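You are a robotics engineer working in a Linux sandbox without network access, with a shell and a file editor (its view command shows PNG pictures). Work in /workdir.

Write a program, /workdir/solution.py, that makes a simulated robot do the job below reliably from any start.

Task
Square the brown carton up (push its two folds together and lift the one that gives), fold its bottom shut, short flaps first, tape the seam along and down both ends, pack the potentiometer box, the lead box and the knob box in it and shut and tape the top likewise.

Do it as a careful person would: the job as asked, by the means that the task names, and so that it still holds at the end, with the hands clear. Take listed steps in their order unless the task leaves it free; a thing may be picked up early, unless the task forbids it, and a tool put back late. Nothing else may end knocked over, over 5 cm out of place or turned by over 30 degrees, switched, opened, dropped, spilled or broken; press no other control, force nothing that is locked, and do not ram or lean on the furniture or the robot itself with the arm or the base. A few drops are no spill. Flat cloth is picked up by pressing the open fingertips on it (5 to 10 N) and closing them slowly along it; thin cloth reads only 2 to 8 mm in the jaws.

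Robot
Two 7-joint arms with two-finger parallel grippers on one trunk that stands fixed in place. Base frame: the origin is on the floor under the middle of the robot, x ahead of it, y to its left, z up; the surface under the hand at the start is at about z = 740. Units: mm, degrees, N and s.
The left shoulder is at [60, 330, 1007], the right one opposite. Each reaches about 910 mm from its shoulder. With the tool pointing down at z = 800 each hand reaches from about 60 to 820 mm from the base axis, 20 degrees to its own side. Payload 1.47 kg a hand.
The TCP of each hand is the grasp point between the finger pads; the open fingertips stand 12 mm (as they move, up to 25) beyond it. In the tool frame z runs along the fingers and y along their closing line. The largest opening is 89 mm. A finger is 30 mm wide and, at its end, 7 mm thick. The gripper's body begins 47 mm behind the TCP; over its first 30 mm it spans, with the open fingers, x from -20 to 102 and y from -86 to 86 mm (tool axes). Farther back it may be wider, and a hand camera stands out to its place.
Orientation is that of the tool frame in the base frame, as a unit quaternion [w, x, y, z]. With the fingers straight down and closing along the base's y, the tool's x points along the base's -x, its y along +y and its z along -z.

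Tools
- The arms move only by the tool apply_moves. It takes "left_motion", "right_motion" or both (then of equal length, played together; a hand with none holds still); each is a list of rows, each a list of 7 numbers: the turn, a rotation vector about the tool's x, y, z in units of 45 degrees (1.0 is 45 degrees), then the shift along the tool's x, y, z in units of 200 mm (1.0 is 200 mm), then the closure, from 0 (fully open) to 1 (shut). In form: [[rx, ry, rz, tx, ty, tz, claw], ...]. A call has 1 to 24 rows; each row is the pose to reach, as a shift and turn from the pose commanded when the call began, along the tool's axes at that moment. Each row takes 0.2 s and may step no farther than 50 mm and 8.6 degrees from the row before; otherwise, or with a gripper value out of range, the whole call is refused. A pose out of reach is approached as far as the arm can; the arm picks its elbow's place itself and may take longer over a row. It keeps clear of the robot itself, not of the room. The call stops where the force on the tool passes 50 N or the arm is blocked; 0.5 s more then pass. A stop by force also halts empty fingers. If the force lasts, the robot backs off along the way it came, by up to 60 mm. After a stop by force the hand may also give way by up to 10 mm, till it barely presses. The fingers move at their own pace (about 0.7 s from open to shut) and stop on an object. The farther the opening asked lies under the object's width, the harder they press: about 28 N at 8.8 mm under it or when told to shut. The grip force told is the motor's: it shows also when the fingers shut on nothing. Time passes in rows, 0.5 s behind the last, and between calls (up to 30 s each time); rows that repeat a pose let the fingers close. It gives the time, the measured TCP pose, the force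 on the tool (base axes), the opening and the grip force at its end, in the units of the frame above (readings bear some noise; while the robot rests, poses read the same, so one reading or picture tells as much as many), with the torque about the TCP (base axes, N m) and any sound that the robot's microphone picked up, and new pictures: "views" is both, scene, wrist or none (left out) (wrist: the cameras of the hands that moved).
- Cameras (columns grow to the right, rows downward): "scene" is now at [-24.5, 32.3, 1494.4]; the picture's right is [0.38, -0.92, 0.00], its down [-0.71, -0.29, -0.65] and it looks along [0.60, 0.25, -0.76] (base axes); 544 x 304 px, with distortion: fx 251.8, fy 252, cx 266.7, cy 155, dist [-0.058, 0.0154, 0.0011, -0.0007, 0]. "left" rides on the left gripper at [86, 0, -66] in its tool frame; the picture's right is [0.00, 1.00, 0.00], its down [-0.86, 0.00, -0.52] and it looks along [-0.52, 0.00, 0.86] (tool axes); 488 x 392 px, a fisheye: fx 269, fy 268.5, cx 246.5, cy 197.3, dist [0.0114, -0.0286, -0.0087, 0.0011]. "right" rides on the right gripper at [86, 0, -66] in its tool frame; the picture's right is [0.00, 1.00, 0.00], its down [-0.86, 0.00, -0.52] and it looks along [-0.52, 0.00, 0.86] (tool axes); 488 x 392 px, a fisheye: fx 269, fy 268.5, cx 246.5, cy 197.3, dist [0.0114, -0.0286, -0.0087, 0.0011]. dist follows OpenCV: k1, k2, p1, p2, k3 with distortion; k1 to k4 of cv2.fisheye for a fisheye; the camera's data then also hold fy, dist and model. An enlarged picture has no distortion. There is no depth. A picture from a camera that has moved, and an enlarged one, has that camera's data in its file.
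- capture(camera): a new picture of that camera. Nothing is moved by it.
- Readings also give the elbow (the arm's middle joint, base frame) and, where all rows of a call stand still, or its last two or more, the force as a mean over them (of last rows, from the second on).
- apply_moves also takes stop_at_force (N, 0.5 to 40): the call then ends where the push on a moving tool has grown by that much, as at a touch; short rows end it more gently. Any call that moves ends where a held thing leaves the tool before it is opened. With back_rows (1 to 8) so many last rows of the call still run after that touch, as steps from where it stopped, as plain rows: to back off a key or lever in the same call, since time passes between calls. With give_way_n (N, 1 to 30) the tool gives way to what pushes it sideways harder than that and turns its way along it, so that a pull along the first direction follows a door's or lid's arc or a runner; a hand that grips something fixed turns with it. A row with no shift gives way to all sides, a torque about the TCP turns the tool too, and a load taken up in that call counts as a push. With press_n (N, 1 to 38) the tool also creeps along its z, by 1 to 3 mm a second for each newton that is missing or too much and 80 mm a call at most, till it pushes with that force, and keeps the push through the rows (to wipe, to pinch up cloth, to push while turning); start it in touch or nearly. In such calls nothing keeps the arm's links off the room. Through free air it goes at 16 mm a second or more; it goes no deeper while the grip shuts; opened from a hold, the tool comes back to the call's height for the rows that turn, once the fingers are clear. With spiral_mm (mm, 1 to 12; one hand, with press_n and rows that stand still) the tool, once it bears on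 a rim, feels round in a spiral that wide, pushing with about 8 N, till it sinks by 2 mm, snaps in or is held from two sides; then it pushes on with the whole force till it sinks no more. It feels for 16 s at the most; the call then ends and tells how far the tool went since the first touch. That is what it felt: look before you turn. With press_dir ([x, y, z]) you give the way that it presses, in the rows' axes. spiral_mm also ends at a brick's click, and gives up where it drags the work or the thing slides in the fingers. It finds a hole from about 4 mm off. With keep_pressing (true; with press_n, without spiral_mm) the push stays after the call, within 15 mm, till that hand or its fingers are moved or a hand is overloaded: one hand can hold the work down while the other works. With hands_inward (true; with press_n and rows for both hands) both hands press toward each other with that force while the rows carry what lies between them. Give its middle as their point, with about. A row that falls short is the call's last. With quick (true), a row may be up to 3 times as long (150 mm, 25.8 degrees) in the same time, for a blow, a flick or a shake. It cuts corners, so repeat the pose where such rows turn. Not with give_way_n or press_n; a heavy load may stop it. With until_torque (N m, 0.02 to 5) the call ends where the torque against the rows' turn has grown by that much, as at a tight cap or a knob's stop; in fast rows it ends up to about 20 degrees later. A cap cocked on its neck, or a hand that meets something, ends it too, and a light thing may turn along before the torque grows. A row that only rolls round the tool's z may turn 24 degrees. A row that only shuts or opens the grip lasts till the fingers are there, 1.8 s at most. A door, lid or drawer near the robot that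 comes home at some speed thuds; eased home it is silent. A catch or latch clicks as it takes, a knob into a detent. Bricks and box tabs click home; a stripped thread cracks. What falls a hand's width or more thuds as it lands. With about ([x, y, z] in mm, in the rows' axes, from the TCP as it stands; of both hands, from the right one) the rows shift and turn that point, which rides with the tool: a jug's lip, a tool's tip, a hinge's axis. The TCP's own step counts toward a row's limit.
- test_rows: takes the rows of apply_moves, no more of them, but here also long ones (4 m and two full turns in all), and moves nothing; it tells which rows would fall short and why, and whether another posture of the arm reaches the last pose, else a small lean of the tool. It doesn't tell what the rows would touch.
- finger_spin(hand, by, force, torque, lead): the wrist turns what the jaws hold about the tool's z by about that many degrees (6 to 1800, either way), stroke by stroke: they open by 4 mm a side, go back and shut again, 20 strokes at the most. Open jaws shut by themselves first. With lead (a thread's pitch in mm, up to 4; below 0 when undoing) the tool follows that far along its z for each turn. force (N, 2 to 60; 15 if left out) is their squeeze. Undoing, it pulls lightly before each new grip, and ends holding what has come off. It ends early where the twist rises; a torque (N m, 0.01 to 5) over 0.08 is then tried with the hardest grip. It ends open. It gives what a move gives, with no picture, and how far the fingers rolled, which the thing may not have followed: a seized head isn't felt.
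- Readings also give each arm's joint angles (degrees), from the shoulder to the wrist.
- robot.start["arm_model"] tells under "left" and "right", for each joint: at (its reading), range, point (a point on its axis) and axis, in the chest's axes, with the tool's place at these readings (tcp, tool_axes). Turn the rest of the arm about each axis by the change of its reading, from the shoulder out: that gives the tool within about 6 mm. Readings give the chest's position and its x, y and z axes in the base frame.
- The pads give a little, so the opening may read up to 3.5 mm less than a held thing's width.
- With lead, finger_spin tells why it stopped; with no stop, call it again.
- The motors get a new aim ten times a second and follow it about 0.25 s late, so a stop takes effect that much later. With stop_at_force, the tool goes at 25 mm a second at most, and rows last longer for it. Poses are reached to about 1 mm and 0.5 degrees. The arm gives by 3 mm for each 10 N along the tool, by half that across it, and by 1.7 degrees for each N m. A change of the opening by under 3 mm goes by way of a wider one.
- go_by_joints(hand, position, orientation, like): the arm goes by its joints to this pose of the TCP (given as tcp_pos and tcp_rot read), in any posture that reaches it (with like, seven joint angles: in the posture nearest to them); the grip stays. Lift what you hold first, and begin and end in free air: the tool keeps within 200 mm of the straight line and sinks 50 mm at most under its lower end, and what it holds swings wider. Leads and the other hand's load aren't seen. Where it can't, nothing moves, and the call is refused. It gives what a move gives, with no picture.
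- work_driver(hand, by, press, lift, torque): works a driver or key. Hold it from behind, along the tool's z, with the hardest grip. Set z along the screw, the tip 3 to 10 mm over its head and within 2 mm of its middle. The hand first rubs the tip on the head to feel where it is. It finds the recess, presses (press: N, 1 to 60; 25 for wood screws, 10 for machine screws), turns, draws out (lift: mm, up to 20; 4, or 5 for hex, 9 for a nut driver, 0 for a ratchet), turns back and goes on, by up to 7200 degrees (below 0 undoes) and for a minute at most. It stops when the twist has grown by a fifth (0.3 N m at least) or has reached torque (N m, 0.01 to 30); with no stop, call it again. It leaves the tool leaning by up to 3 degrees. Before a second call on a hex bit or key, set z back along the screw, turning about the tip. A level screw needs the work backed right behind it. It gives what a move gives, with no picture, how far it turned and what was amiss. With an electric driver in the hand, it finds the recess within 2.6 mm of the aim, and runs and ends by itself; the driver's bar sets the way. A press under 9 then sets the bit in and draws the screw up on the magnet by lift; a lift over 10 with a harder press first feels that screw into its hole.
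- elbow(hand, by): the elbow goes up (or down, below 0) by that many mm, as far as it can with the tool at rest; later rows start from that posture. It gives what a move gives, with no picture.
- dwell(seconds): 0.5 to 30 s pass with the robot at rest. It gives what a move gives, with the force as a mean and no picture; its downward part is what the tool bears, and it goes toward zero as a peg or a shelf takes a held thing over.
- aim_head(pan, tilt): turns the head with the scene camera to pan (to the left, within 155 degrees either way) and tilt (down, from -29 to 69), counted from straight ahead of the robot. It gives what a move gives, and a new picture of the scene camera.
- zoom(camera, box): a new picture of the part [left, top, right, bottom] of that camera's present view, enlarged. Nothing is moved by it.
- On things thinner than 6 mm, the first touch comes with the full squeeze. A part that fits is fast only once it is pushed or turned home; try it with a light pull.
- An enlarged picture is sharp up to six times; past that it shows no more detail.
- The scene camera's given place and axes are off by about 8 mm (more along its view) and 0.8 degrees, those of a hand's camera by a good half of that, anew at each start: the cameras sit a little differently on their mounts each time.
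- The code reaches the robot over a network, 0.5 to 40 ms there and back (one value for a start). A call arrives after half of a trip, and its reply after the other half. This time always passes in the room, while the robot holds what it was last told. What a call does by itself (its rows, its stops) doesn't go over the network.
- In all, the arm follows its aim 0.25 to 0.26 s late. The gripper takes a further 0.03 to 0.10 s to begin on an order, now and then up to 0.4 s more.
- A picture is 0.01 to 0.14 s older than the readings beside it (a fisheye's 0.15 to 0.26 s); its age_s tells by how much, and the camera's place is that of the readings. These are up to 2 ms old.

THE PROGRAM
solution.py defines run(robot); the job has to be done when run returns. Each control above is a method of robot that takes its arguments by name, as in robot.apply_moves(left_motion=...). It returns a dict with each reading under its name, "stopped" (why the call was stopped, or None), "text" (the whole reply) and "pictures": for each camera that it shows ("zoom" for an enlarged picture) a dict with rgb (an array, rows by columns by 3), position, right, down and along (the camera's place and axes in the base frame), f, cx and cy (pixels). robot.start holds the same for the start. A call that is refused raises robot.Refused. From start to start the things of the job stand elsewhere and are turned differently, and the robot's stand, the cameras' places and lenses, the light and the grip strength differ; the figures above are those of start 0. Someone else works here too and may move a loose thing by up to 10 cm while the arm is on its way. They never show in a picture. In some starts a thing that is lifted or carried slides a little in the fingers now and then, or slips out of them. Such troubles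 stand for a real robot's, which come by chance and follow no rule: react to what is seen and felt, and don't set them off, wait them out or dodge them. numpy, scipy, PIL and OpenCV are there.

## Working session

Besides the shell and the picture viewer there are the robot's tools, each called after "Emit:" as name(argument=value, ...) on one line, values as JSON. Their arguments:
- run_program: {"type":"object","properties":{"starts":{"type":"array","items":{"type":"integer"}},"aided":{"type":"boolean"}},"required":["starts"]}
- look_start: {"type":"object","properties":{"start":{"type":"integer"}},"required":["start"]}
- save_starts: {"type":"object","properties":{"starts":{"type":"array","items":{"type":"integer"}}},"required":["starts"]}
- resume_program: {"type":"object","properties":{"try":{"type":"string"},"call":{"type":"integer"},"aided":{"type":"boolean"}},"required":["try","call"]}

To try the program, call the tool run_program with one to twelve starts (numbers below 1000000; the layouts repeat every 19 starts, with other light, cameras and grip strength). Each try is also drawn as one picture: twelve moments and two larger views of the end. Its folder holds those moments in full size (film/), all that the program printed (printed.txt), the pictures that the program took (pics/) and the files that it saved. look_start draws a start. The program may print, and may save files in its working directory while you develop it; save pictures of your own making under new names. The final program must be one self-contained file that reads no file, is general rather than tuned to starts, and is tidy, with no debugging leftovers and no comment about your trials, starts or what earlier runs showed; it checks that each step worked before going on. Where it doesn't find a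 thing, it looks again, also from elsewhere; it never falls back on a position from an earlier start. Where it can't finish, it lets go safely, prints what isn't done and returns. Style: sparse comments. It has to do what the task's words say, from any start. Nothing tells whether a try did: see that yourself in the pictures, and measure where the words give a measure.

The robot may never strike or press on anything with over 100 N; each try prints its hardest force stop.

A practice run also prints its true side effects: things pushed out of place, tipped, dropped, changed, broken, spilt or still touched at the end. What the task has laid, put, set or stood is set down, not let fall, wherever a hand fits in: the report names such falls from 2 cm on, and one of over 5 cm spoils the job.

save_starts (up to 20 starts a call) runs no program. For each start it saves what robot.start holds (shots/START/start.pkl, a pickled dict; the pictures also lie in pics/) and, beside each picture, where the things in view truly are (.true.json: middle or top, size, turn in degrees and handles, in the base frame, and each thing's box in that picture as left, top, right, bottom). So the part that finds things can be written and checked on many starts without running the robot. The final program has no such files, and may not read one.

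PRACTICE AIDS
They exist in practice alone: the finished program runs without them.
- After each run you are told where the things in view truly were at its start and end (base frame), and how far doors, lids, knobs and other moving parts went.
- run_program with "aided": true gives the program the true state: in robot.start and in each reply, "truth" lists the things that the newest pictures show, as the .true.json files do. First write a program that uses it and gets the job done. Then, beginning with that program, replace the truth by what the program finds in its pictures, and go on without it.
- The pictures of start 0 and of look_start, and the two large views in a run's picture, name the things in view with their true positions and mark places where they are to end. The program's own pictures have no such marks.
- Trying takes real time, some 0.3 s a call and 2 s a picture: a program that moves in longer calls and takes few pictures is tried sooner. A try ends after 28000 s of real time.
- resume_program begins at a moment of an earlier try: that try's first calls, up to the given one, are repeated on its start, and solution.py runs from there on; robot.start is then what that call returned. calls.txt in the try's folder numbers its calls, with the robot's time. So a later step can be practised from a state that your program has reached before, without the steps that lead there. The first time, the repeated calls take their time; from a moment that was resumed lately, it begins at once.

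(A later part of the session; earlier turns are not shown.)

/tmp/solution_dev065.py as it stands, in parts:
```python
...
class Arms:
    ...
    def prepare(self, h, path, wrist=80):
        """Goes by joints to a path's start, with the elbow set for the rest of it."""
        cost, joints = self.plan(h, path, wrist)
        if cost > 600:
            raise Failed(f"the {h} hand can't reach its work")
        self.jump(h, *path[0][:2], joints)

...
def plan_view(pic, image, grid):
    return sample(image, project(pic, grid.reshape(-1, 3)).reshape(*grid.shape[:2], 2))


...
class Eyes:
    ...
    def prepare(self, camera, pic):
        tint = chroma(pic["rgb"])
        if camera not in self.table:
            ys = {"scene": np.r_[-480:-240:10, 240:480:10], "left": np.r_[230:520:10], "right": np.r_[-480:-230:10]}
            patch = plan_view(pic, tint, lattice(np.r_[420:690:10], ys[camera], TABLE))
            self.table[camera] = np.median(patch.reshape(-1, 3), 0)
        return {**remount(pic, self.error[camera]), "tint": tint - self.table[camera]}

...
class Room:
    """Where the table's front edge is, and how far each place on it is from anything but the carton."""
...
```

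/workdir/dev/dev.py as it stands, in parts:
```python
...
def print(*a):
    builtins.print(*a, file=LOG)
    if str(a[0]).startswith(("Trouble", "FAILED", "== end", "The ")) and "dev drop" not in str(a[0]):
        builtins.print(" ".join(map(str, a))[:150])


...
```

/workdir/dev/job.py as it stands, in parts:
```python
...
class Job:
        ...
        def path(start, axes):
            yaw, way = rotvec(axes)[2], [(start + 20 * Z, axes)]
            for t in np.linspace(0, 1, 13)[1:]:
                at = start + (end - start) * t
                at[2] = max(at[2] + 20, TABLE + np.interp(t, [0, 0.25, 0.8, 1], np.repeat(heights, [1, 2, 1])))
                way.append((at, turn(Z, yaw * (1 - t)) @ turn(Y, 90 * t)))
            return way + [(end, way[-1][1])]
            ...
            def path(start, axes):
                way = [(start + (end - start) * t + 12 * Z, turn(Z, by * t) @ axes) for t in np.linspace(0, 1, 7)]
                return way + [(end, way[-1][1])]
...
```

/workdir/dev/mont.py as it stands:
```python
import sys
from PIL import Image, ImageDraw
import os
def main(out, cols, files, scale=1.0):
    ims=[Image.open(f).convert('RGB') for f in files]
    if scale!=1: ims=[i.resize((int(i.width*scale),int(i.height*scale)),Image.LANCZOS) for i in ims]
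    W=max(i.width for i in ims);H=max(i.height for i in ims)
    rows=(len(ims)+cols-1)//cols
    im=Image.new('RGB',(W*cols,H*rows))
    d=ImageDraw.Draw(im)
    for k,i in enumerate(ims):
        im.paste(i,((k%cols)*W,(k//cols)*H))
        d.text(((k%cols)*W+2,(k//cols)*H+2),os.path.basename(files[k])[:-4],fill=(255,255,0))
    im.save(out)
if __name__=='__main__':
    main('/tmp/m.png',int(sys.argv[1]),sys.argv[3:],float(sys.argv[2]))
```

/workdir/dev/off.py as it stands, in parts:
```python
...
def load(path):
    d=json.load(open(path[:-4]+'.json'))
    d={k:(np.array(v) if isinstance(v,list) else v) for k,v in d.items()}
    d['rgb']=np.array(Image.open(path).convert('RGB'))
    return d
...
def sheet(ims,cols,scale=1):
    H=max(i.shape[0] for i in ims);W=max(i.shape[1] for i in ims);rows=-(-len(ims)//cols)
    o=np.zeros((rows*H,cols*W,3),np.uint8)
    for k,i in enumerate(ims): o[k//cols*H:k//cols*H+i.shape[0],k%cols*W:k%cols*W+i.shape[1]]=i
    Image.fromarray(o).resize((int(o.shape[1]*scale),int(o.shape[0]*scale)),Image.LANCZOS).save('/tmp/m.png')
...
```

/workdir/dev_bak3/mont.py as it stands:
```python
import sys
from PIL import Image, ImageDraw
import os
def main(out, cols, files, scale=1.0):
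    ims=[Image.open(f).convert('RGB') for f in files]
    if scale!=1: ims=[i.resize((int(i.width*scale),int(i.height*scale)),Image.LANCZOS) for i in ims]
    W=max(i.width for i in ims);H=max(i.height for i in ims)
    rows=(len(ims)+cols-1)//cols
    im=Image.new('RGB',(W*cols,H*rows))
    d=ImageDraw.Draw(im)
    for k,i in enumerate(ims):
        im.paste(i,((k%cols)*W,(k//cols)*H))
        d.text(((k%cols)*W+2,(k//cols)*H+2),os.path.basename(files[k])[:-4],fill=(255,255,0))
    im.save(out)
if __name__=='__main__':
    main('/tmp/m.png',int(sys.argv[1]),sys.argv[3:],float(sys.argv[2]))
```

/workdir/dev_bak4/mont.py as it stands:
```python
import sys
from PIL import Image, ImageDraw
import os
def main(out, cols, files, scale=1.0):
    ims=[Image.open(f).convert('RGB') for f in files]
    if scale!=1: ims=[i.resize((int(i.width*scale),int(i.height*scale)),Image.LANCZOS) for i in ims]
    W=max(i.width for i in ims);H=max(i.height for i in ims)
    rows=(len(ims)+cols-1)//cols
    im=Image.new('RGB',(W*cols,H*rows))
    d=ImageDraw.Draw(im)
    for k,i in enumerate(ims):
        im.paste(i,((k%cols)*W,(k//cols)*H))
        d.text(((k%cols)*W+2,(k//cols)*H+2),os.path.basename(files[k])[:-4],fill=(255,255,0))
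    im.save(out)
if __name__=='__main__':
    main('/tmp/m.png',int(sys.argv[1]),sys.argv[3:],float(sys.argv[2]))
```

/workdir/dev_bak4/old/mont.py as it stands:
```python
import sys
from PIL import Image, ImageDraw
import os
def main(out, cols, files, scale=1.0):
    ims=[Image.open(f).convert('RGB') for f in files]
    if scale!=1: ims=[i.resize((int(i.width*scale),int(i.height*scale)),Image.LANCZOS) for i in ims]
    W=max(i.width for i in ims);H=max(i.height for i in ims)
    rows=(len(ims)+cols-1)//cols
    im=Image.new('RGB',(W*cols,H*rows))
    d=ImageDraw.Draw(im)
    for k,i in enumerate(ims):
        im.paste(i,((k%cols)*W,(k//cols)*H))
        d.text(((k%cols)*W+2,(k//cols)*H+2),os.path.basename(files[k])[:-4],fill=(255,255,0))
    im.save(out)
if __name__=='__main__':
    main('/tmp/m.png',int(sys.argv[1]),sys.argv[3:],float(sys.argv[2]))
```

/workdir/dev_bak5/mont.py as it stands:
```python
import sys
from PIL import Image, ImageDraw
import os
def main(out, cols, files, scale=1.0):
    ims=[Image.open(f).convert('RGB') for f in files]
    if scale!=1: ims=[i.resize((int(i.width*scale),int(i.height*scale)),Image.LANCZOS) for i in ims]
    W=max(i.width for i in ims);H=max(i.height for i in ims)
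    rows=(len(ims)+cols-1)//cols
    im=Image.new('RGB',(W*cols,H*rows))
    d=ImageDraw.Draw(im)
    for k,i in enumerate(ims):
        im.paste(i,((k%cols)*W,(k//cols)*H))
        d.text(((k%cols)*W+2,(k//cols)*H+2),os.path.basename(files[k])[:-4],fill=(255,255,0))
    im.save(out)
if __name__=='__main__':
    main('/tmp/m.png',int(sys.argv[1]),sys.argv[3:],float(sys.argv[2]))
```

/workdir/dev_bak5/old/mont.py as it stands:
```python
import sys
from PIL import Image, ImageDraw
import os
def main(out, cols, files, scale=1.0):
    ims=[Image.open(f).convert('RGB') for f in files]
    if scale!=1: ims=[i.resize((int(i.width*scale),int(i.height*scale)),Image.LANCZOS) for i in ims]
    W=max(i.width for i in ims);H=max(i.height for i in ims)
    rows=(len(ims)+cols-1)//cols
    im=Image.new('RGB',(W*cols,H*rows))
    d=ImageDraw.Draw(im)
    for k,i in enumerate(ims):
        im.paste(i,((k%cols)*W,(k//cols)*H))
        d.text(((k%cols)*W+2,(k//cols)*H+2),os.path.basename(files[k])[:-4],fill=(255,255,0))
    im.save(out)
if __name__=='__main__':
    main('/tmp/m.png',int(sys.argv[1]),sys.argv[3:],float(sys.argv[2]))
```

View /tmp/m.png

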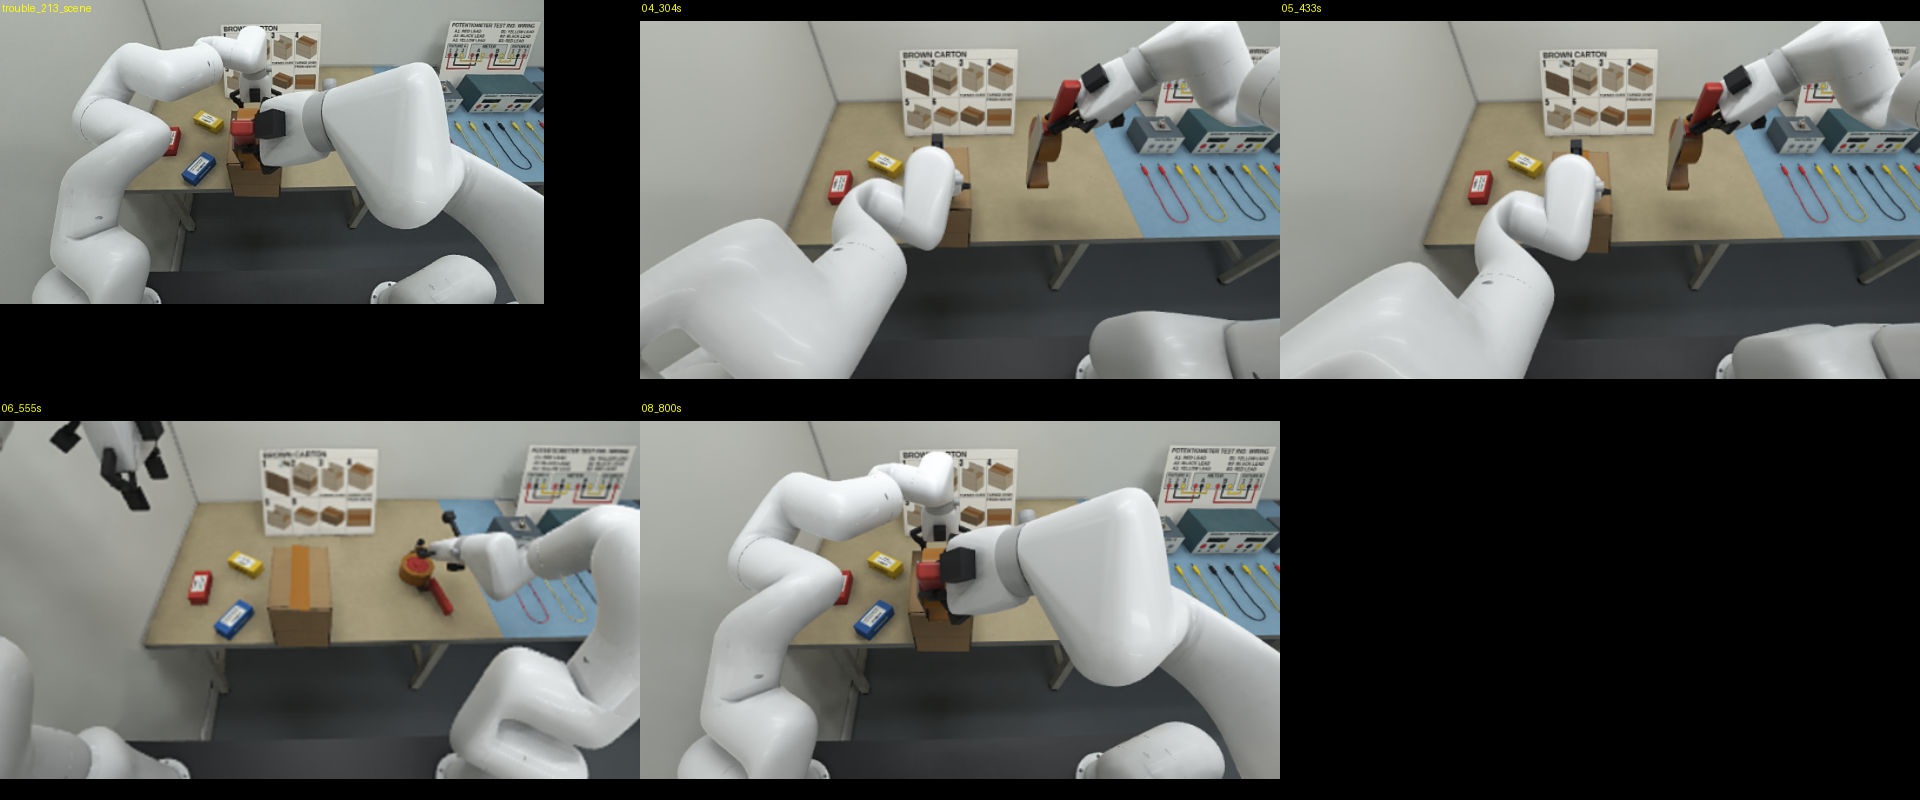

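```bash
cd /workdir; sed -n 150,160p runs/067_start5/log.txt | cut -c1-200; grep -n "in hand\|place" runs/067_start5/log.txt; python3 dev/mont.py 3 1 runs/067_start5/trouble_31[345]* runs/067_start5/trouble_34[012]*; echo ok
```

```text
    hands in carton's frame [ -2.  96. 197.] [ -10. -107.  193.]
Trouble: the carton can't be seen as expected
    at tip_over:1032 see_carton:814 see:808 call 340
  trouble t=558 l e[0, 0, 0] F[-0.1, 0.7, 0.7] w89 r e[0, 0, 0] F[-0.4, -0.1, 0.4] w89
    hands in carton's frame [-40. 245. 480.] [ -83. -292.  480.]
Trouble: the carton can't be seen as expected
    at tip_over:1032 see_carton:814 see:808 call 362
  trouble t=558 l e[0, 0, 0] F[-0.1, 0.7, 0.7] w89 r e[0, 0, 0] F[-0.4, -0.1, 0.4] w89
    hands in carton's frame [-40. 245. 480.] [ -83. -292.  480.]
FAILED ['File "solution.py", line 771, in attempt', 'File "solution.py", line 1032, in tip_over', 'File "solution.py", line 814, in see_carton', 'File "solution.py", line 808, in see'] <run_path>.Fail
  failed t=558 l e[0, 0, 0] F[-0.1, 0.7, 0.7] w89 r e[0, 0, 0] F[-0.4, -0.1, 0.4] w89
5:place [515.0, 35.0] [0.67]
58:in hand [ 3.5 -1.  -2.5] 0.26 centre err [-5.  -0.1  0.9] handle [-98.5 -17.1  29.9]
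104:in hand [ 4.4 -1.3 -3.8] 0.28 centre err [-4.2  0.1  0.4] handle [-97.8 -16.9  29.3]
ok
```

View /tmp/m.png

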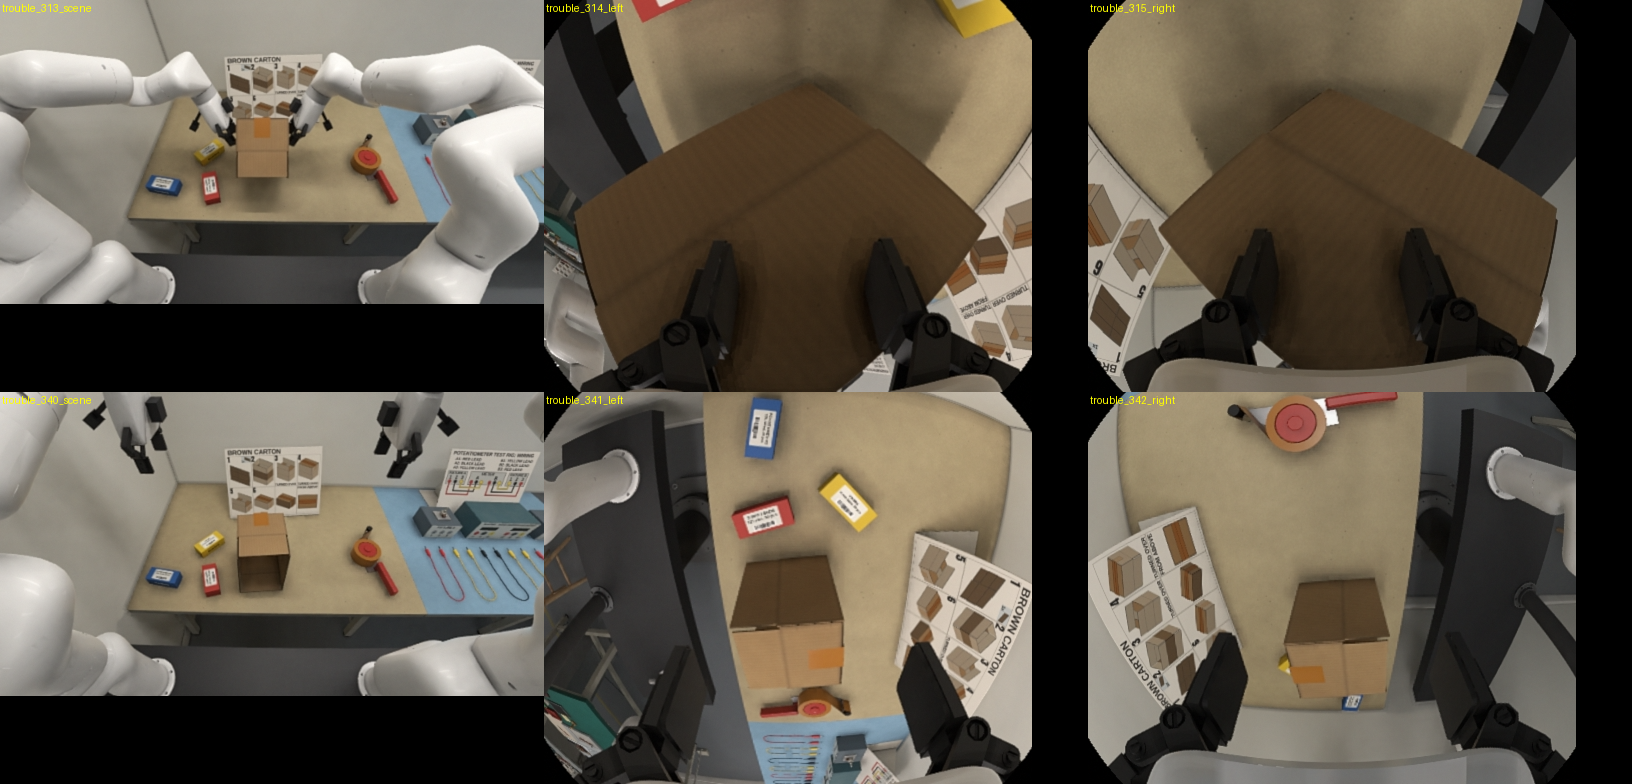

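```bash
cd /workdir; cat dev/kin.py; sed -n 1,124p dev/dry.py | grep -n "def \|class " ; grep -h "squeezed" runs/067_start*/log.txt | awk '{print $2}' | sort -n | tr '\n' ' '; sed -n 308,322p runs/067_start5/calls.txt
```

```text
class Chain:
    """One arm's kinematics in the base frame."""

    def __init__(self, start, h):
        m = start["arm_model"][h]
        o, C = np.array(start["chest position"], float), np.array(start["chest axes"], float).T
        self.side = SIDE[h]
        self.at = np.array(m["at"], float)
        self.lo, self.hi = np.array(m["range"], float).T
        self.point = np.array(m["point"]) @ C.T + o
        self.axis = np.array([unit(C @ a) for a in np.array(m["axis"], float)])
        self.tcp = C @ np.array(m["tcp"]) + o
        self.axes = Rot.from_matrix(C @ np.array(m["tool_axes"]).T).as_matrix()

    def forward(self, q):
        R, t = np.eye(3), np.zeros(3)
        points, axes = [], []
        turns = Rot.from_rotvec(self.axis * np.radians(q - self.at)[:, None]).as_matrix()
        for p, a, Q in zip(self.point, self.axis, turns):
            points.append(R @ p + t)
            axes.append(R @ a)
            t = R @ (p - Q @ p) + t
            R = R @ Q
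        return R @ self.tcp + t, R @ self.axes, np.array(points), np.array(axes)

    def inverse(self, p, R, q, rounds=40, free=np.ones(7)):
        """The least change of the free joints that reaches the pose, and by how much it misses."""
        q = np.array(q, float)
        for left in range(rounds, -1, -1):
            p1, R1, points, axes = self.forward(q)
            e = np.r_[(p - p1) / 300, np.radians(rotvec(R @ R1.T))]
            if np.linalg.norm(e) < 2e-3 or not left:
                break
            J = np.r_[np.cross(axes, p1 - points).T / 300, axes.T] * free
            dq = np.degrees(J.T @ np.linalg.solve(J @ J.T + 3e-4 * np.eye(6), e))
            q = np.clip(q + dq * min(1, 15 / (np.abs(dq).max() + 1e-9)), self.lo + 1, self.hi - 1)
        return q, 300 * np.linalg.norm(e)

    def posture(self, p, R, first, wrist=80, second=None):
        """The posture for a pose with the first joint (or else the second) at that angle and the wrist bent that way, and its miss."""
        out = p - self.point[0]
        bearing = math.degrees(math.atan2(-self.side * out[1], out[0]))
        roll = wrapped(math.degrees(math.atan2(self.side * R[1, 0], R[0, 0])) + bearing)
        seed = [first, second or 20, bearing - first, 140 - wrist / 3, 0, wrist, roll]
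        return self.inverse(p, R, seed, free=np.arange(7) != (1 if second else 0))

    def strain(self, q, wall):
        """How near a posture is to the joints' ends, to a straight wrist, to the mast and to the wall on the left."""
        _, _, points, axes = self.forward(q)
        elbow, wrist = points[3], points[4]
        leftmost = max(elbow[1] + 100 * abs(axes[3, 1]) + 55, wrist[1] + 80)
        mast = min(np.hypot(*(elbow + (wrist - elbow) * t)[:2]) for t in (0, 0.3, 0.6, 1))
        return (4 * max(leftmost - wall, 0) + 2 * max(150 - mast, 0) + 6 * max(q[3] - 162, 0) + 0.25 * max(1230 - elbow[2], 0) + 0.3 * max(230 - self.side * elbow[1], 0)
                + 4 * max(12 - np.minimum(q - self.lo, self.hi - q).min(), 0) + max(25 - abs(q[5]), 0) + 6 * max(16 - q[1], 0) * (self.side > 0))

    def plan(self, poses, wrist=80):
        """The cost and the posture for the first pose from which the arm follows the others best."""
        wall = max(WALL, max(p[1] for p, *_ in poses) + 75)
        best = np.inf, None
        for first, second in [(a, None) for a in range(20 if self.side > 0 else -40, 161, 10)] + [(120, a) for a in range(15, 66, 5)]:
            start, miss = self.posture(*poses[0][:2], first, wrist, second)
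            if miss > 2 or self.side > 0 and start[1] < 3:
                continue
            q, worst, travel = start, 0.0, 0.0
            for p, R, _ in poses:
                new, miss = self.inverse(p, R, q, 4)
                worst = max(worst, self.strain(new, wall) + 20 * miss + 2 * max(np.abs(new - q).max() - 20, 0))
                travel, q = travel + 0.03 * np.linalg.norm(new - q), new
                if worst + travel > best[0]:
                    break
            else:
                best = min(best, (worst + travel + 200 * (q[5] < 0), start), key=lambda option: option[0])
        return best
7:def links(h,q):
10:def segd(a,b,c,d):
14:class Fake:
16:    def __init__(s):
18:    def reset(s): s.stat=dict(wall=0,lim={h:99 for h in HANDS},miss=0,gap=999,mast=999,low=9999,step=0,sink=9999,j4=0)
19:    def reply(s):
25:    def check(s,hs,jump=False):
36:    def apply_moves(s,**kw):
49:    def go_by_joints(s,hand,position,orientation,like):
54:    def flag(s,tag,hs):
61:    def dwell(s,seconds): s.t+=seconds; return s.reply()
62:    def aim_head(s,**k): return s.reply()
63:def note(*a): pass
65:class Dry(Job):
66:    def see(self,what,hue,model,guess,spread=(),**kw):
68:    def unmoved(self,*a): return True
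69:    def save(self,n): pass
70:    def check_grip(self): pass
71:    def attempt(self,step,*a,tries=3): return step(*a)
72:    def shows_inside(self,hue):
74:    def tape(self): self.lay_tape()
75:    def shows_tape(self,*a): return True
76:    def see_gun(self): return self.things.get('tape gun',self.gun),gun_model,0
78:def plan2(self,poses,wrist=80):
92:def make(place,things={}):
94:    def force(h):
100:def stage(R,tag,f):
105:def begin(J):
110:def whole(place,flat=None):
-8.7 -8.3 -8.3 -8.3 -8.2 -8.1 -8.0 -8.0 -7.8 -7.6 -7.6 -7.5 -7.4 -7.3 -7.2 -7.1 -7.0 -6.9 -6.9 -6.8 -6.7 -6.7 -6.7 -6.6 -6.6 -6.6 -6.5 -6.5 -6.5 -6.5 -6.5 -6.4 -6.4 -6.4 -6.4 -6.3 -6.3 -6.2 -6.2 -6.1 -5.9 -5.9 -5.9 -5.8 -5.6 -5.6 -5.5 -5.4 -5.4 -5.3 -5.3 -5.2 -5.2 -5.1 -5.0 -5.0 -5.0 -5.0 -4.9 -4.8 -4.7 -4.6 -4.4 -3.5 308 542.1 s zoom
309 544.1 s apply_moves
310 545.2 s apply_moves
311 546.3 s apply_moves
312 547.4 s apply_moves
313 549.7 s apply_moves
314 549.7 s capture
315 549.7 s capture
316 549.7 s capture
317 550.7 s apply_moves
318 552.8 s apply_moves
319 554.4 s apply_moves
320 556.6 s go_by_joints
321 558.1 s go_by_joints
322 558.1 s zoom
```

```bash
cd /workdir; for s in 0 3 7 9 12 14 15 18 1 2; do echo "$s: $(grep "roll 114 42\|roll -114 36\|roll -114 6 " runs/067_start$s/log.txt | sed -e 's/ *roll //' -e 's/felt.*off//' -e 's/F.*//' | tr -s ' ' | tr '\n' '|')"; done; grep -h "box gap\|pulled\|DROP" runs/067_start*/log.txt | cut -c1-110 | grep -B2 -A1 "pulled"
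```

```text
0: 114 42 [-2.6 0. ] |-114 36 [ 0.7 -3.3] |-114 6 [ 1.6 -3.3] |
3: 114 42 [-4.9 0. ] |-114 36 [-0.2 0.6] |-114 6 [0.6 0.6] |114 42 [-3.5 0. ] |-114 36 [-1.4 0.4] |-114 6 [2.3 0.4] |
7: 114 42 [-0.7 0. ] |-114 36 [ 4.9 -3.5] |-114 6 [ 7.7 -3.5] |114 42 [-5.6 0. ] |-114 36 [-0.9 -2.6] |-114 6 [ 0.9 -2.6] |
9: 114 42 [-5.1 0. ] |-114 36 [-0.3 -1.4] |-114 6 [ 0.1 -1.4] |114 42 [-2.7 0. ] |-114 36 [ 0.4 -1.5] |-114 36 [ 2.2 -1.5] |-114 6 [ 2.5 -1.5] |
12: 114 42 [-2.8 0. ] |-114 36 [-3.8 3.2] |-114 6 [-2.8 3.2] |
14: 114 42 [-3. 0.] |-114 36 [-0.4 -3.9] |-114 6 [ 2.3 -3.9] |114 42 [-1.1 0. ] |-114 36 [ 3.3 -3.2] |-114 6 [ 4.3 -3.2] |
15: 114 42 [-2.5 0. ] |-114 36 [ 6.2 -5.7] |-114 6 [ 6.4 -5.7] |
18: 114 42 [-4.3 0. ] |-114 36 [-1.1 -2.1] |-114 6 [ 0.1 -2.1] |114 42 [-3.2 0. ] |-114 36 [-0.5 3.7] |-114 6 [0.4 3.7] |-114 6 [3.1 3.7] |
1: 114 42 [-4.7 0. ] |-114 36 [ 1.2 -1.7] |-114 6 [ 3.5 -1.7] |
2: 114 42 [-4. 0.] |-114 36 [ 1.3 -3.8] |-114 6 [ 2.3 -3.8] |
DROP knob box row 7 12 [220. 306. 250.]
box gap [780.1, 364.8, 36.5, 40.0, 146.1] [0.82]
  pulled t=351 l e[0, 0, 0] F[-0.1, 0.2, -0.1] w89 r e[0, 0, 0] F[0.9, 2.5, 9.7] w0
  pulled t=401 l e[0, 0, 0] F[0.0, -0.2, -0.5] w89 r e[0, 0, 0] F[1.7, 0.5, 9.9] w0
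box gap [282.0, 210.8, 79.4, 40.0, 37.9] [0.93]
--
box gap [620.6, 293.0, -50.8, 40.0, 47.9] [0.90]
box gap [481.7, 206.7, 79.6, 40.0, -35.5] [0.48]
  pulled t=552 l e[0, 0, 0] F[0.5, -1.6, 8.1] w0 r e[0, 0, 0] F[0.1, -0.1, -0.4] w89
box gap [484.4, 248.2, 79.6, 40.0, 6.0] [0.92]
```

```bash
cd /workdir; sed -n 95,192p dev/see.py; sed -n 70,125p dev/dev.py | grep -v "^$" | head -48
```

```text
            if not seen.any():
                continue
            profile = sample(mask, np.clip(points[0][:, None] + n[:, None] * s[:, None], 0, np.array(mask.shape[::-1]) - 1))
            kernel = np.r_[np.ones(half), 0, -np.ones(half)] / half
            step = np.lib.stride_tricks.sliding_window_view(profile, len(kernel), 1) @ kernel
            best = (step * (1 - 0.3 * (s[half:-half] / reach) ** 2)).argmax(1)
            slopes.append(np.stack([((p - points[0]) * n).sum(1) * 100 for p in points[1:]], 1)[seen])
            normals.append(n[seen])
            misses.append(s[half:-half][best][seen])
            steps.append(step[np.arange(len(best)), best][seen])
        if not slopes:
            return x, 0.0
        J, miss, strength = np.vstack(slopes), np.concatenate(misses), ramp(np.concatenate(steps), 0.2, 0.6)
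        change = np.zeros(len(x))
        for _ in range(5):
            w = 0.2 * strength / (1 + ((miss - J @ change) / (0.25 * reach)) ** 2) ** 2
            change = np.linalg.solve(J.T * w @ J + np.eye(len(x)), J.T * w @ miss - (x - expected) / spread)
        x += change * spread
    held = strength * (abs(miss - J @ change) < 2.5)
    facing = (np.vstack(normals) @ drum(0, 0, 1, (0,))[:15, :2].T) ** 4
    return x, float((held @ facing / (facing.sum(0) + 3)).min())


def block(x, y, z):
    return np.array([[a, b, c] for a in x for b in y for c in z], float)


def drum(x, y, radius, z):
    t = np.radians(np.arange(0, 360, 12))
    return np.array([[x + radius * math.cos(a), y + radius * math.sin(a), c] for a in t for c in z])


def finger_tips(p, R, width):
    return [block((-15, 15), (s * width / 2, s * (width / 2 + 7)), (tip(width) - 24, tip(width))) @ R.T + p for s in (1, -1)]


def placed(model, values, scale=1.0):
    return [scale * s @ turn(Z, values[2]).T + [values[0], values[1], TABLE] for s in model(*values[3:])]


def box_model(height):
    """A box that lies flat (40 high) or on its narrow side (52)."""
    return [block((-57, 57), (height / 2 - 45.5, 45.5 - height / 2), (0, height - 0.5))]


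def gun_model():
    return [drum(35.5, 9, 53, (5, 54)), block((-152, -26), (-28, -6), (16, 42))]


def upset_gun_model():
    """The gun with its plate on top, which hides half of the roll."""
    roll = drum(35.5, -9, 53, (5, 54))
    return [roll[roll[:, 1] < -14], block((-152, -38), (6, 28), (16, 42))]


def edgewise_gun_model(side, pitch):
    """The gun on its edge, with its hub to the left (side 1) or right and its nose dipped by pitch."""
    parts = [(s - 29 * Z) @ (turn(Y, pitch) @ turn(X, -90 * side)).T for s in gun_model() + [drum(141.8, -51.5, 12, (4, 54))]]
    return lambda: [s - np.vstack(parts)[:, 2].min() * Z for s in parts]


def rise(angle):
    """Direction of a short wall of the lying carton, which rises from flat by angle."""
    return math.sin(math.radians(angle)) * Z - math.cos(math.radians(angle)) * Y


def flat_model():
    return [block((-49, 49), (-185, 185), (0, 10)), block((-125, 125), (-180, 180), (0, 10))]


def carton_plates(skew, upper=(0, 0, 0, 0), lower=(0, 0, 0, 0)):
    """The carton about its middle, its seam along x; the near, far, left and right flaps are folded in by these angles."""
    across, plates = turn(Z, skew) @ Y, []
    walls = (-110 * X, across, 75, 47), (110 * X, -across, 75, 47), (75 * across, X, 110, 51), (-75 * across, -X, 110, 51)
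    for (middle, along, half, hinge), *angles in zip(walls, upper, lower):
        out = np.cross(Z, along)
        plates.append(block((-half - 1, half + 1), (0, 3.5), (-hinge, hinge)) @ [along, out, Z] + middle)
        for s, a in zip((1, -1), np.radians(angles)):
            up = s * math.cos(a) * Z - math.sin(a) * out
            flap = block((3 - half, half - 3), (-1.75, 1.75), (0, 75.5)) @ [along, np.cross(up, along), up]
            plates.append(flap + middle + 1.75 * out + s * hinge * Z)
    return plates


def tube_model(angle):
    """The opened carton about the long wall that it lies on; angle is that of its short walls."""
    return [p @ [Y, Z, X] + 75 * rise(angle) + 3.5 * Z for p in carton_plates(90 - angle)]


def standing_model(middle):
    """The carton with its walls' middle at that height, by its skew and its upper flaps' angles."""
    lower = [0 if middle > 100 else 90] * 4
    return lambda skew, *upper: [p + middle * Z for p in carton_plates(skew, upper, lower)]


def lying_model():
    """The carton on a short wall, its open end towards the robot."""
    return [p @ [Z, Y, -X] + 113.5 * Z for p in carton_plates(0, lower=[90] * 4)]
    if saved:
        d = pickle.loads(zlib.decompress(base64.b64decode(saved)))
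        count[0] = d["count"]
        job.__dict__.update(d["job"]); job.eyes.__dict__.update(d["eyes"]); job.arms.__dict__.update(d["arms"])
    def save(name):
        whole = {"scene": {**{k: v for k, v in job.eyes.whole["scene"].items() if k != "tint"}, "rgb": np.zeros_like(job.eyes.whole["scene"]["rgb"])}} if job.eyes.whole else {}
        d = dict(count=count[0], job={k: v for k, v in job.__dict__.items() if k not in ("arms", "eyes", "save", "count", "grip_gun", "grip_box")},
                 eyes=dict(error=job.eyes.error, table=job.eyes.table, whole=whole), arms=dict(cmd=job.arms.cmd, claw=job.arms.claw))
        open("state_%s.txt" % name, "w").write(base64.b64encode(zlib.compress(pickle.dumps(d))).decode())
        print("== %s: call %d t=%.0f" % (name, count[0], job.arms.now["clock"]))
    job.save = save
    try:
        for stage in stages:
            save("%d_%s" % (stages.index(stage) + 4 * (stage == "seal()" and job.middle < 100), re.sub(r"\W+|attempt|job", "", stage)))
            eval(stage if re.search(r"\(job[,)]", stage) else "job." + stage, globals(), dict(job=job))
        save("end")
    except Exception:
        print('FAILED', [l.strip() for l in traceback.format_exc().split('\n') if ', in ' in l][-4:], traceback.format_exc().strip().split('\n')[-1][:300])
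        state(job, "failed"); print(job.arms.joints("left"), job.arms.joints("right"))
        job.arms.call("capture", camera="scene")
def overlay(pic, solids, im=None, col=(0, 255, 0)):
    im = (pic['rgb'] if im is None else im).copy()
    sh = [project(pic, s) for s in solids]; i, j, t, n = outline(sh); c = np.vstack(sh)
    for p in (1 - t) * c[i] + t * c[j]:
        if inside(pic, p, 2): im[int(round(p[1])), int(round(p[0]))] = col
    return im
def truth(A):
    t = A.now.get("truth")
    if isinstance(t, dict):
        t = t.get("things", t)
    return {x["name"]: x for x in t}
def snap(job):
    if job.arms.now.get("truth") is not None:
        job.arms.call("capture", camera="scene")
        note(job, "    carton", [])
def note_grip(job, pic, solids, values, share, held):
    cv2.imwrite("grip_%04d.png" % job.arms.now["clock"], overlay(pic, solids)[..., ::-1])
    s = ""
    g = truth(job.arms).get("red tape gun") if job.arms.now.get("truth") else None
    if g:
        o, G = framed(job.arms.pose("right"), held)[:2]
        s = "centre err %s handle %s" % (np.round(G.T @ (np.array(g["centre"]) - o) - [0, 0, 29], 1), np.round(G.T @ (np.array(g["handles"][0]) - o), 1))
    print("in hand", np.round(values, 1), "%.2f" % share, s)
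def note_roll(job, x, z, facing, felt, offset, free):
    A = job.arms
    print("    roll %.0f %.0f felt %.1f off %s F %s L %s %s" % (x, z, felt, np.round(offset[::2], 1), np.round(A.force("right") - free).astype(int), np.round(A.force("left")).astype(int), " ".join(re.findall(r"heard: (.*)", A.now["text"]))[:30]))
```

```bash
cd /workdir
cat dev/off.py | head -50; ls runs/067_start15/pics | sed -n 1,45p | tr '\n' ' '; cat dev/mk.sh; cat /tmp/e3.py
```

```text
exec(open('/workdir/dev/core.py').read()); exec(open('/workdir/dev/kin.py').read()); exec(open('/workdir/dev/see.py').read()); exec(open('/workdir/dev/eyes.py').read()); exec(open('/workdir/dev/dbg.py').read())
import json,glob,pickle
from PIL import Image
def load(path):
    d=json.load(open(path[:-4]+'.json'))
    d={k:(np.array(v) if isinstance(v,list) else v) for k,v in d.items()}
    d['rgb']=np.array(Image.open(path).convert('RGB'))
    return d
def ortho(pic,o,a,b,ra,rb,s):
    us=np.arange(ra[0],ra[1],1/s); vs=np.arange(rb[1],rb[0],-1/s)
    P=o+us[None,:,None]*a+vs[:,None,None]*b
    uv=project(pic,P.reshape(-1,3)).reshape(len(vs),len(us),2).astype(np.float32)
    im=cv2.remap(pic['rgb'],uv[...,0],uv[...,1],cv2.INTER_CUBIC)
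    return im
def grid(im,ra,rb,s,step=10):
    im=im.copy(); g=im.copy()
    for u in range(int(np.ceil(ra[0]/step))*step,int(ra[1]),step):
        x=int((u-ra[0])*s); cv2.line(g,(x,0),(x,im.shape[0]),(0,255,255),1)
        if u%(2*step)==0: cv2.putText(im,str(u),(x,12),0,0.4,(0,0,255),1);cv2.putText(g,str(u),(x,12),0,0.4,(0,0,255),1)
    for v in range(int(np.ceil(rb[0]/step))*step,int(rb[1]),step):
        y=int((rb[1]-v)*s); cv2.line(g,(0,y),(im.shape[1],y),(0,255,255),1)
        if v%(2*step)==0: cv2.putText(im,str(v),(0,y),0,0.4,(0,0,255),1);cv2.putText(g,str(v),(0,y),0,0.4,(0,0,255),1)
    return cv2.addWeighted(im,0.75,g,0.25,0)
def ray(pic,u,v):
    return unit(pic['along']+pic['right']*(u-pic['cx'])/pic['f']+pic['down']*(v-pic['cy'])/pic['f'])
def tri(obs):
    Am=np.zeros((3,3));bb=np.zeros(3)
    for pic,u,v in obs:
        d=ray(pic,u,v);M=np.eye(3)-np.outer(d,d);Am+=M;bb+=M@pic['position']
    return np.linalg.solve(Am,bb)

def overlay(pic,solids,im=None,col=(0,255,0)):
    im=(pic['rgb'] if im is None else im).copy()
    sh=[project(pic,s) for s in solids]; i,j,t,n=outline(sh); c=np.vstack(sh)
    for p in (1-t)*c[i]+t*c[j]:
        if inside(pic,p): im[int(round(p[1])),int(round(p[0]))]=col
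    return im
def grey(m): return np.dstack([(m*255).astype(np.uint8)]*3)
def sheet(ims,cols,scale=1):
    H=max(i.shape[0] for i in ims);W=max(i.shape[1] for i in ims);rows=-(-len(ims)//cols)
    o=np.zeros((rows*H,cols*W,3),np.uint8)
    for k,i in enumerate(ims): o[k//cols*H:k//cols*H+i.shape[0],k%cols*W:k%cols*W+i.shape[1]]=i
    Image.fromarray(o).resize((int(o.shape[1]*scale),int(o.shape[0]*scale)),Image.LANCZOS).save('/tmp/m.png')
import base64,zlib
def eyes_of(run,name='end'):
    d=pickle.loads(zlib.decompress(base64.b64decode(open('/workdir/runs/%s/state_%s.txt'%(run,name)).read())))
    E=Eyes(None); E.__dict__.update(d['eyes']); return E
def shot(run,n,E,camera='scene'):
    f=[f for f in sorted(glob.glob('/workdir/runs/%s/pics/%03d_*.png'%(run,n)))][0]
    return E.prepare(camera,load(f))
000_left.json 000_left.png 000_right.json 000_right.png 000_scene.json 000_scene.png 008_scene.json 008_scene.png 009_scene.json 009_scene.png 010_left.json 010_left.png 011_right.json 011_right.png 016_zoom.json 016_zoom.png 017_zoom.json 017_zoom.png 019_zoom.json 019_zoom.png 020_zoom.json 020_zoom.png 023_left.json 023_left.png 024_right.json 024_right.png 028_scene.json 028_scene.png 029_zoom.json 029_zoom.png 030_scene.json 030_scene.png 031_zoom.json 031_zoom.png 032_scene.json 032_scene.png 033_zoom.json 033_zoom.png 034_zoom.json 034_zoom.png 035_scene.json 035_scene.png 040_zoom.json 040_zoom.png 053_zoom.json #!/bin/bash
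# mk.sh 'stage();stage()' [state file]   ('all' = whole job)
cd /workdir
ST="$1"; [ "$ST" = all ] && ST='attempt(job.survey);attempt(job.square);stand_up();shut(168);seal();turn_over();fill();shut(112);seal()'
cat dev/core.py dev/kin.py dev/see.py dev/eyes.py dev/job.py dev/job2.py dev/job3.py dev/run.py dev/dev.py $(ls dev/x.py 2>/dev/null) > solution.py
S=None; [ -n "$2" ] && S="\"$(cat $2)\""
printf '\n\ndef run(robot):\n    dev_run(robot, %s, %s)\n' "$(python3 -c "import sys;print(sys.argv[1].split(';'))" "$ST")" "$S" >> solution.py
python3 -m py_compile solution.py && python3 -m pyflakes solution.py 2>/dev/null | grep -v "redefinition of unused 'run'" | head
import sys
sys.argv=['x','17']
exec(open('/workdir/dev/dry.py').read().replace("if __name__=='__main__'","if 0"))
import glob,json
def setup():
    R,J=make((515,35)); begin(J); J.carton=np.array([515,35,0.]); J.middle=ON_BOTTOM; J.flaps=np.array([0,0,-40,-40.]); return R,J
R,J=setup()
for b in [(498,227,-33),(701,204,-17),(440,246,152),(489,243,-81),(292,242,92),(604,197,-23),(515,142,0),(515,175,90),(450,160,40),(600,150,-40),(665,100,90),(670,40,90),(370,90,80),(350,30,90)]:
    gap=J.box_way(np.array(b,float),40)[2]
    if gap<-8:
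        def f(): J.pull_box('box',np.r_[b[:2],780.])
        def note(j,t,v): print('   ',t,v)
        stage(R,'%s gap %.0f'%(b,gap),f); J.stand_back()
    else: print(b,'gap %.0f'%gap)
```

```bash
cd /workdir; cat > /tmp/w.py <<'E'
exec(open('/workdir/dev/off.py').read())
import os
ims=[]
for run in sorted(glob.glob('/workdir/runs/06[157]_start*')):
    run=os.path.basename(run)
    st=[f for f in glob.glob('/workdir/runs/%s/state_1_*'%run)]
    if not st: continue
    n=int(run.split('start')[1])%19
    if n in [i[0] for i in ims]: continue
    d=pickle.loads(zlib.decompress(base64.b64decode(open(st[0]).read())))
    E=Eyes(None); E.__dict__.update(d['eyes'])
    fs=[f for f in sorted(glob.glob('/workdir/runs/%s/pics/0[234]*_scene.png'%run))]
    pic=E.prepare('scene',load(fs[2]))
    r=Room(pic,d['job']['gun'])
    free=r.gap>0
    i0=int((r.edge+30-100)/4)
    rows=free[i0:int((760-100)/4)]
    op=cv2.morphologyEx(rows.astype(np.uint8),cv2.MORPH_OPEN,np.ones((3,3)))
    last=636-4*op[:,::-1].argmax(1)
    print(run,n,'edge',r.edge,np.percentile(last,[10,25,50,75,90]),last[::12])
    im=plan_view(pic,pic['rgb'].astype(np.float32),r.grid).astype(np.uint8).copy()
    cs,_=cv2.findContours(free.astype(np.uint8),cv2.RETR_LIST,cv2.CHAIN_APPROX_NONE); cv2.drawContours(im,cs,-1,(0,255,0),1)
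    ims.append((n,im[::-1,::-1][:, :160]))
sheet([i[1] for i in sorted(ims,key=lambda i:i[0])],10,1.0)
E
python3 /tmp/w.py
```

```text
061_start100 5 edge 280.0 [492. 492. 492. 492. 492.] [492 492 492 488 492 492 492 492 492 492]
061_start101 6 edge 280.0 [492. 492. 492. 492. 492.] [492 492 492 492 492 492 492 492 492 492]
061_start102 7 edge 228.0 [484. 484. 484. 488. 488.] [488 488 488 488 484 484 484 484 484 484 484]
061_start103 8 edge 100.0 [488. 488. 488. 492. 636.] [636 636 636 128 488 488 492 488 488 488 492 492 492 488]
061_start104 9 edge 376.0 [488. 488. 492. 492. 492.] [492 492 492 492 488 488 488 492]
061_start105 10 edge 428.0 [490. 492. 492. 492. 492.] [492 492 492 492 492 488 492]
061_start106 11 edge 280.0 [488. 488. 488. 488. 488.] [488 488 488 488 488 488 488 488 488 488]
061_start107 12 edge 328.0 [592. 592. 592. 592. 592.] [592 592 592 592 592 592 592 592 592]
061_start108 13 edge 228.0 [488. 488. 488. 492. 492.] [492 492 492 492 492 492 488 488 488 488 488]
061_start109 14 edge 232.0 [592. 592. 592. 596. 596.] [592 592 592 592 592 596 596 596 596 592 596]
061_start110 15 edge 280.0 [492. 492. 492. 492. 496.] [496 492 496 496 492 492 492 492 492 492]
061_start111 16 edge 328.0 [492. 492. 492. 492. 492.] [492 492 492 492 492 492 492 492 492]
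065_start0 0 edge 280.0 [493.6 592.  592.  592.  592. ] [592 592 592 592 592 484 592 592 592 592]
065_start1 1 edge 328.0 [492. 492. 492. 492. 492.] [492 492 492 492 492 492 492 492 492]
065_start17 17 edge 276.0 [540. 544. 544. 544. 544.] [540 540 544 544 544 544 544 544 544 544]
065_start18 18 edge 428.0 [340. 492. 492. 492. 492.] [492 492 492 492 336 492 492]
065_start2 2 edge 276.0 [588. 588. 588. 588. 588.] [588 588 588 588 588 588 588 588 588 588]
065_start3 3 edge 228.0 [488. 492. 492. 492. 492.] [492 492 492 492 492 492 492 492 492 492 492]
065_start4 4 edge 280.0 [592. 592. 592. 592. 592.] [592 592 592 592 592 592 592 592 592 592]
```

View /tmp/m.png

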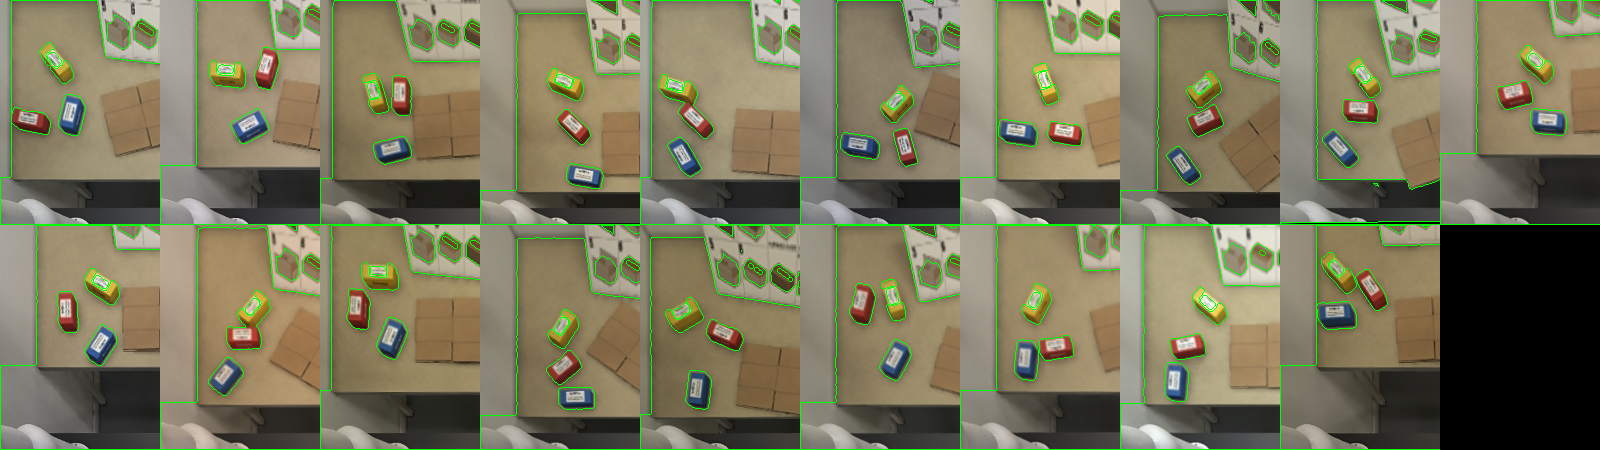

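```bash
cd /workdir; head -8 runs/061_start103/log.txt | cut -c1-150; ls runs/061_start103/pics | grep "0[234]._scene.png"
```

```text
== 0_survey: call 0 t=0
cameras [0.1, 0.2, -0.2, 9.0, -2.0, 20.2, 0.0, 0.0, 0.0, 0.0, 0.0, 0.0, -0.0, -0.1, -0.1, -0.2, 0.7, 1.7] [0.00]
carton [418.0, -19.0, 17.4] [0.76]
tape gun [506.7, -338.3, -9.4] [0.62]
place [515.0, 35.0] [0.62]
== 1_square: call 28 t=30
carton [393.3, 51.6, 17.7, 1.2] [0.84]
carton [417.8, -18.9, 17.5] [0.72]
028_scene.png
030_scene.png
032_scene.png
035_scene.png
```

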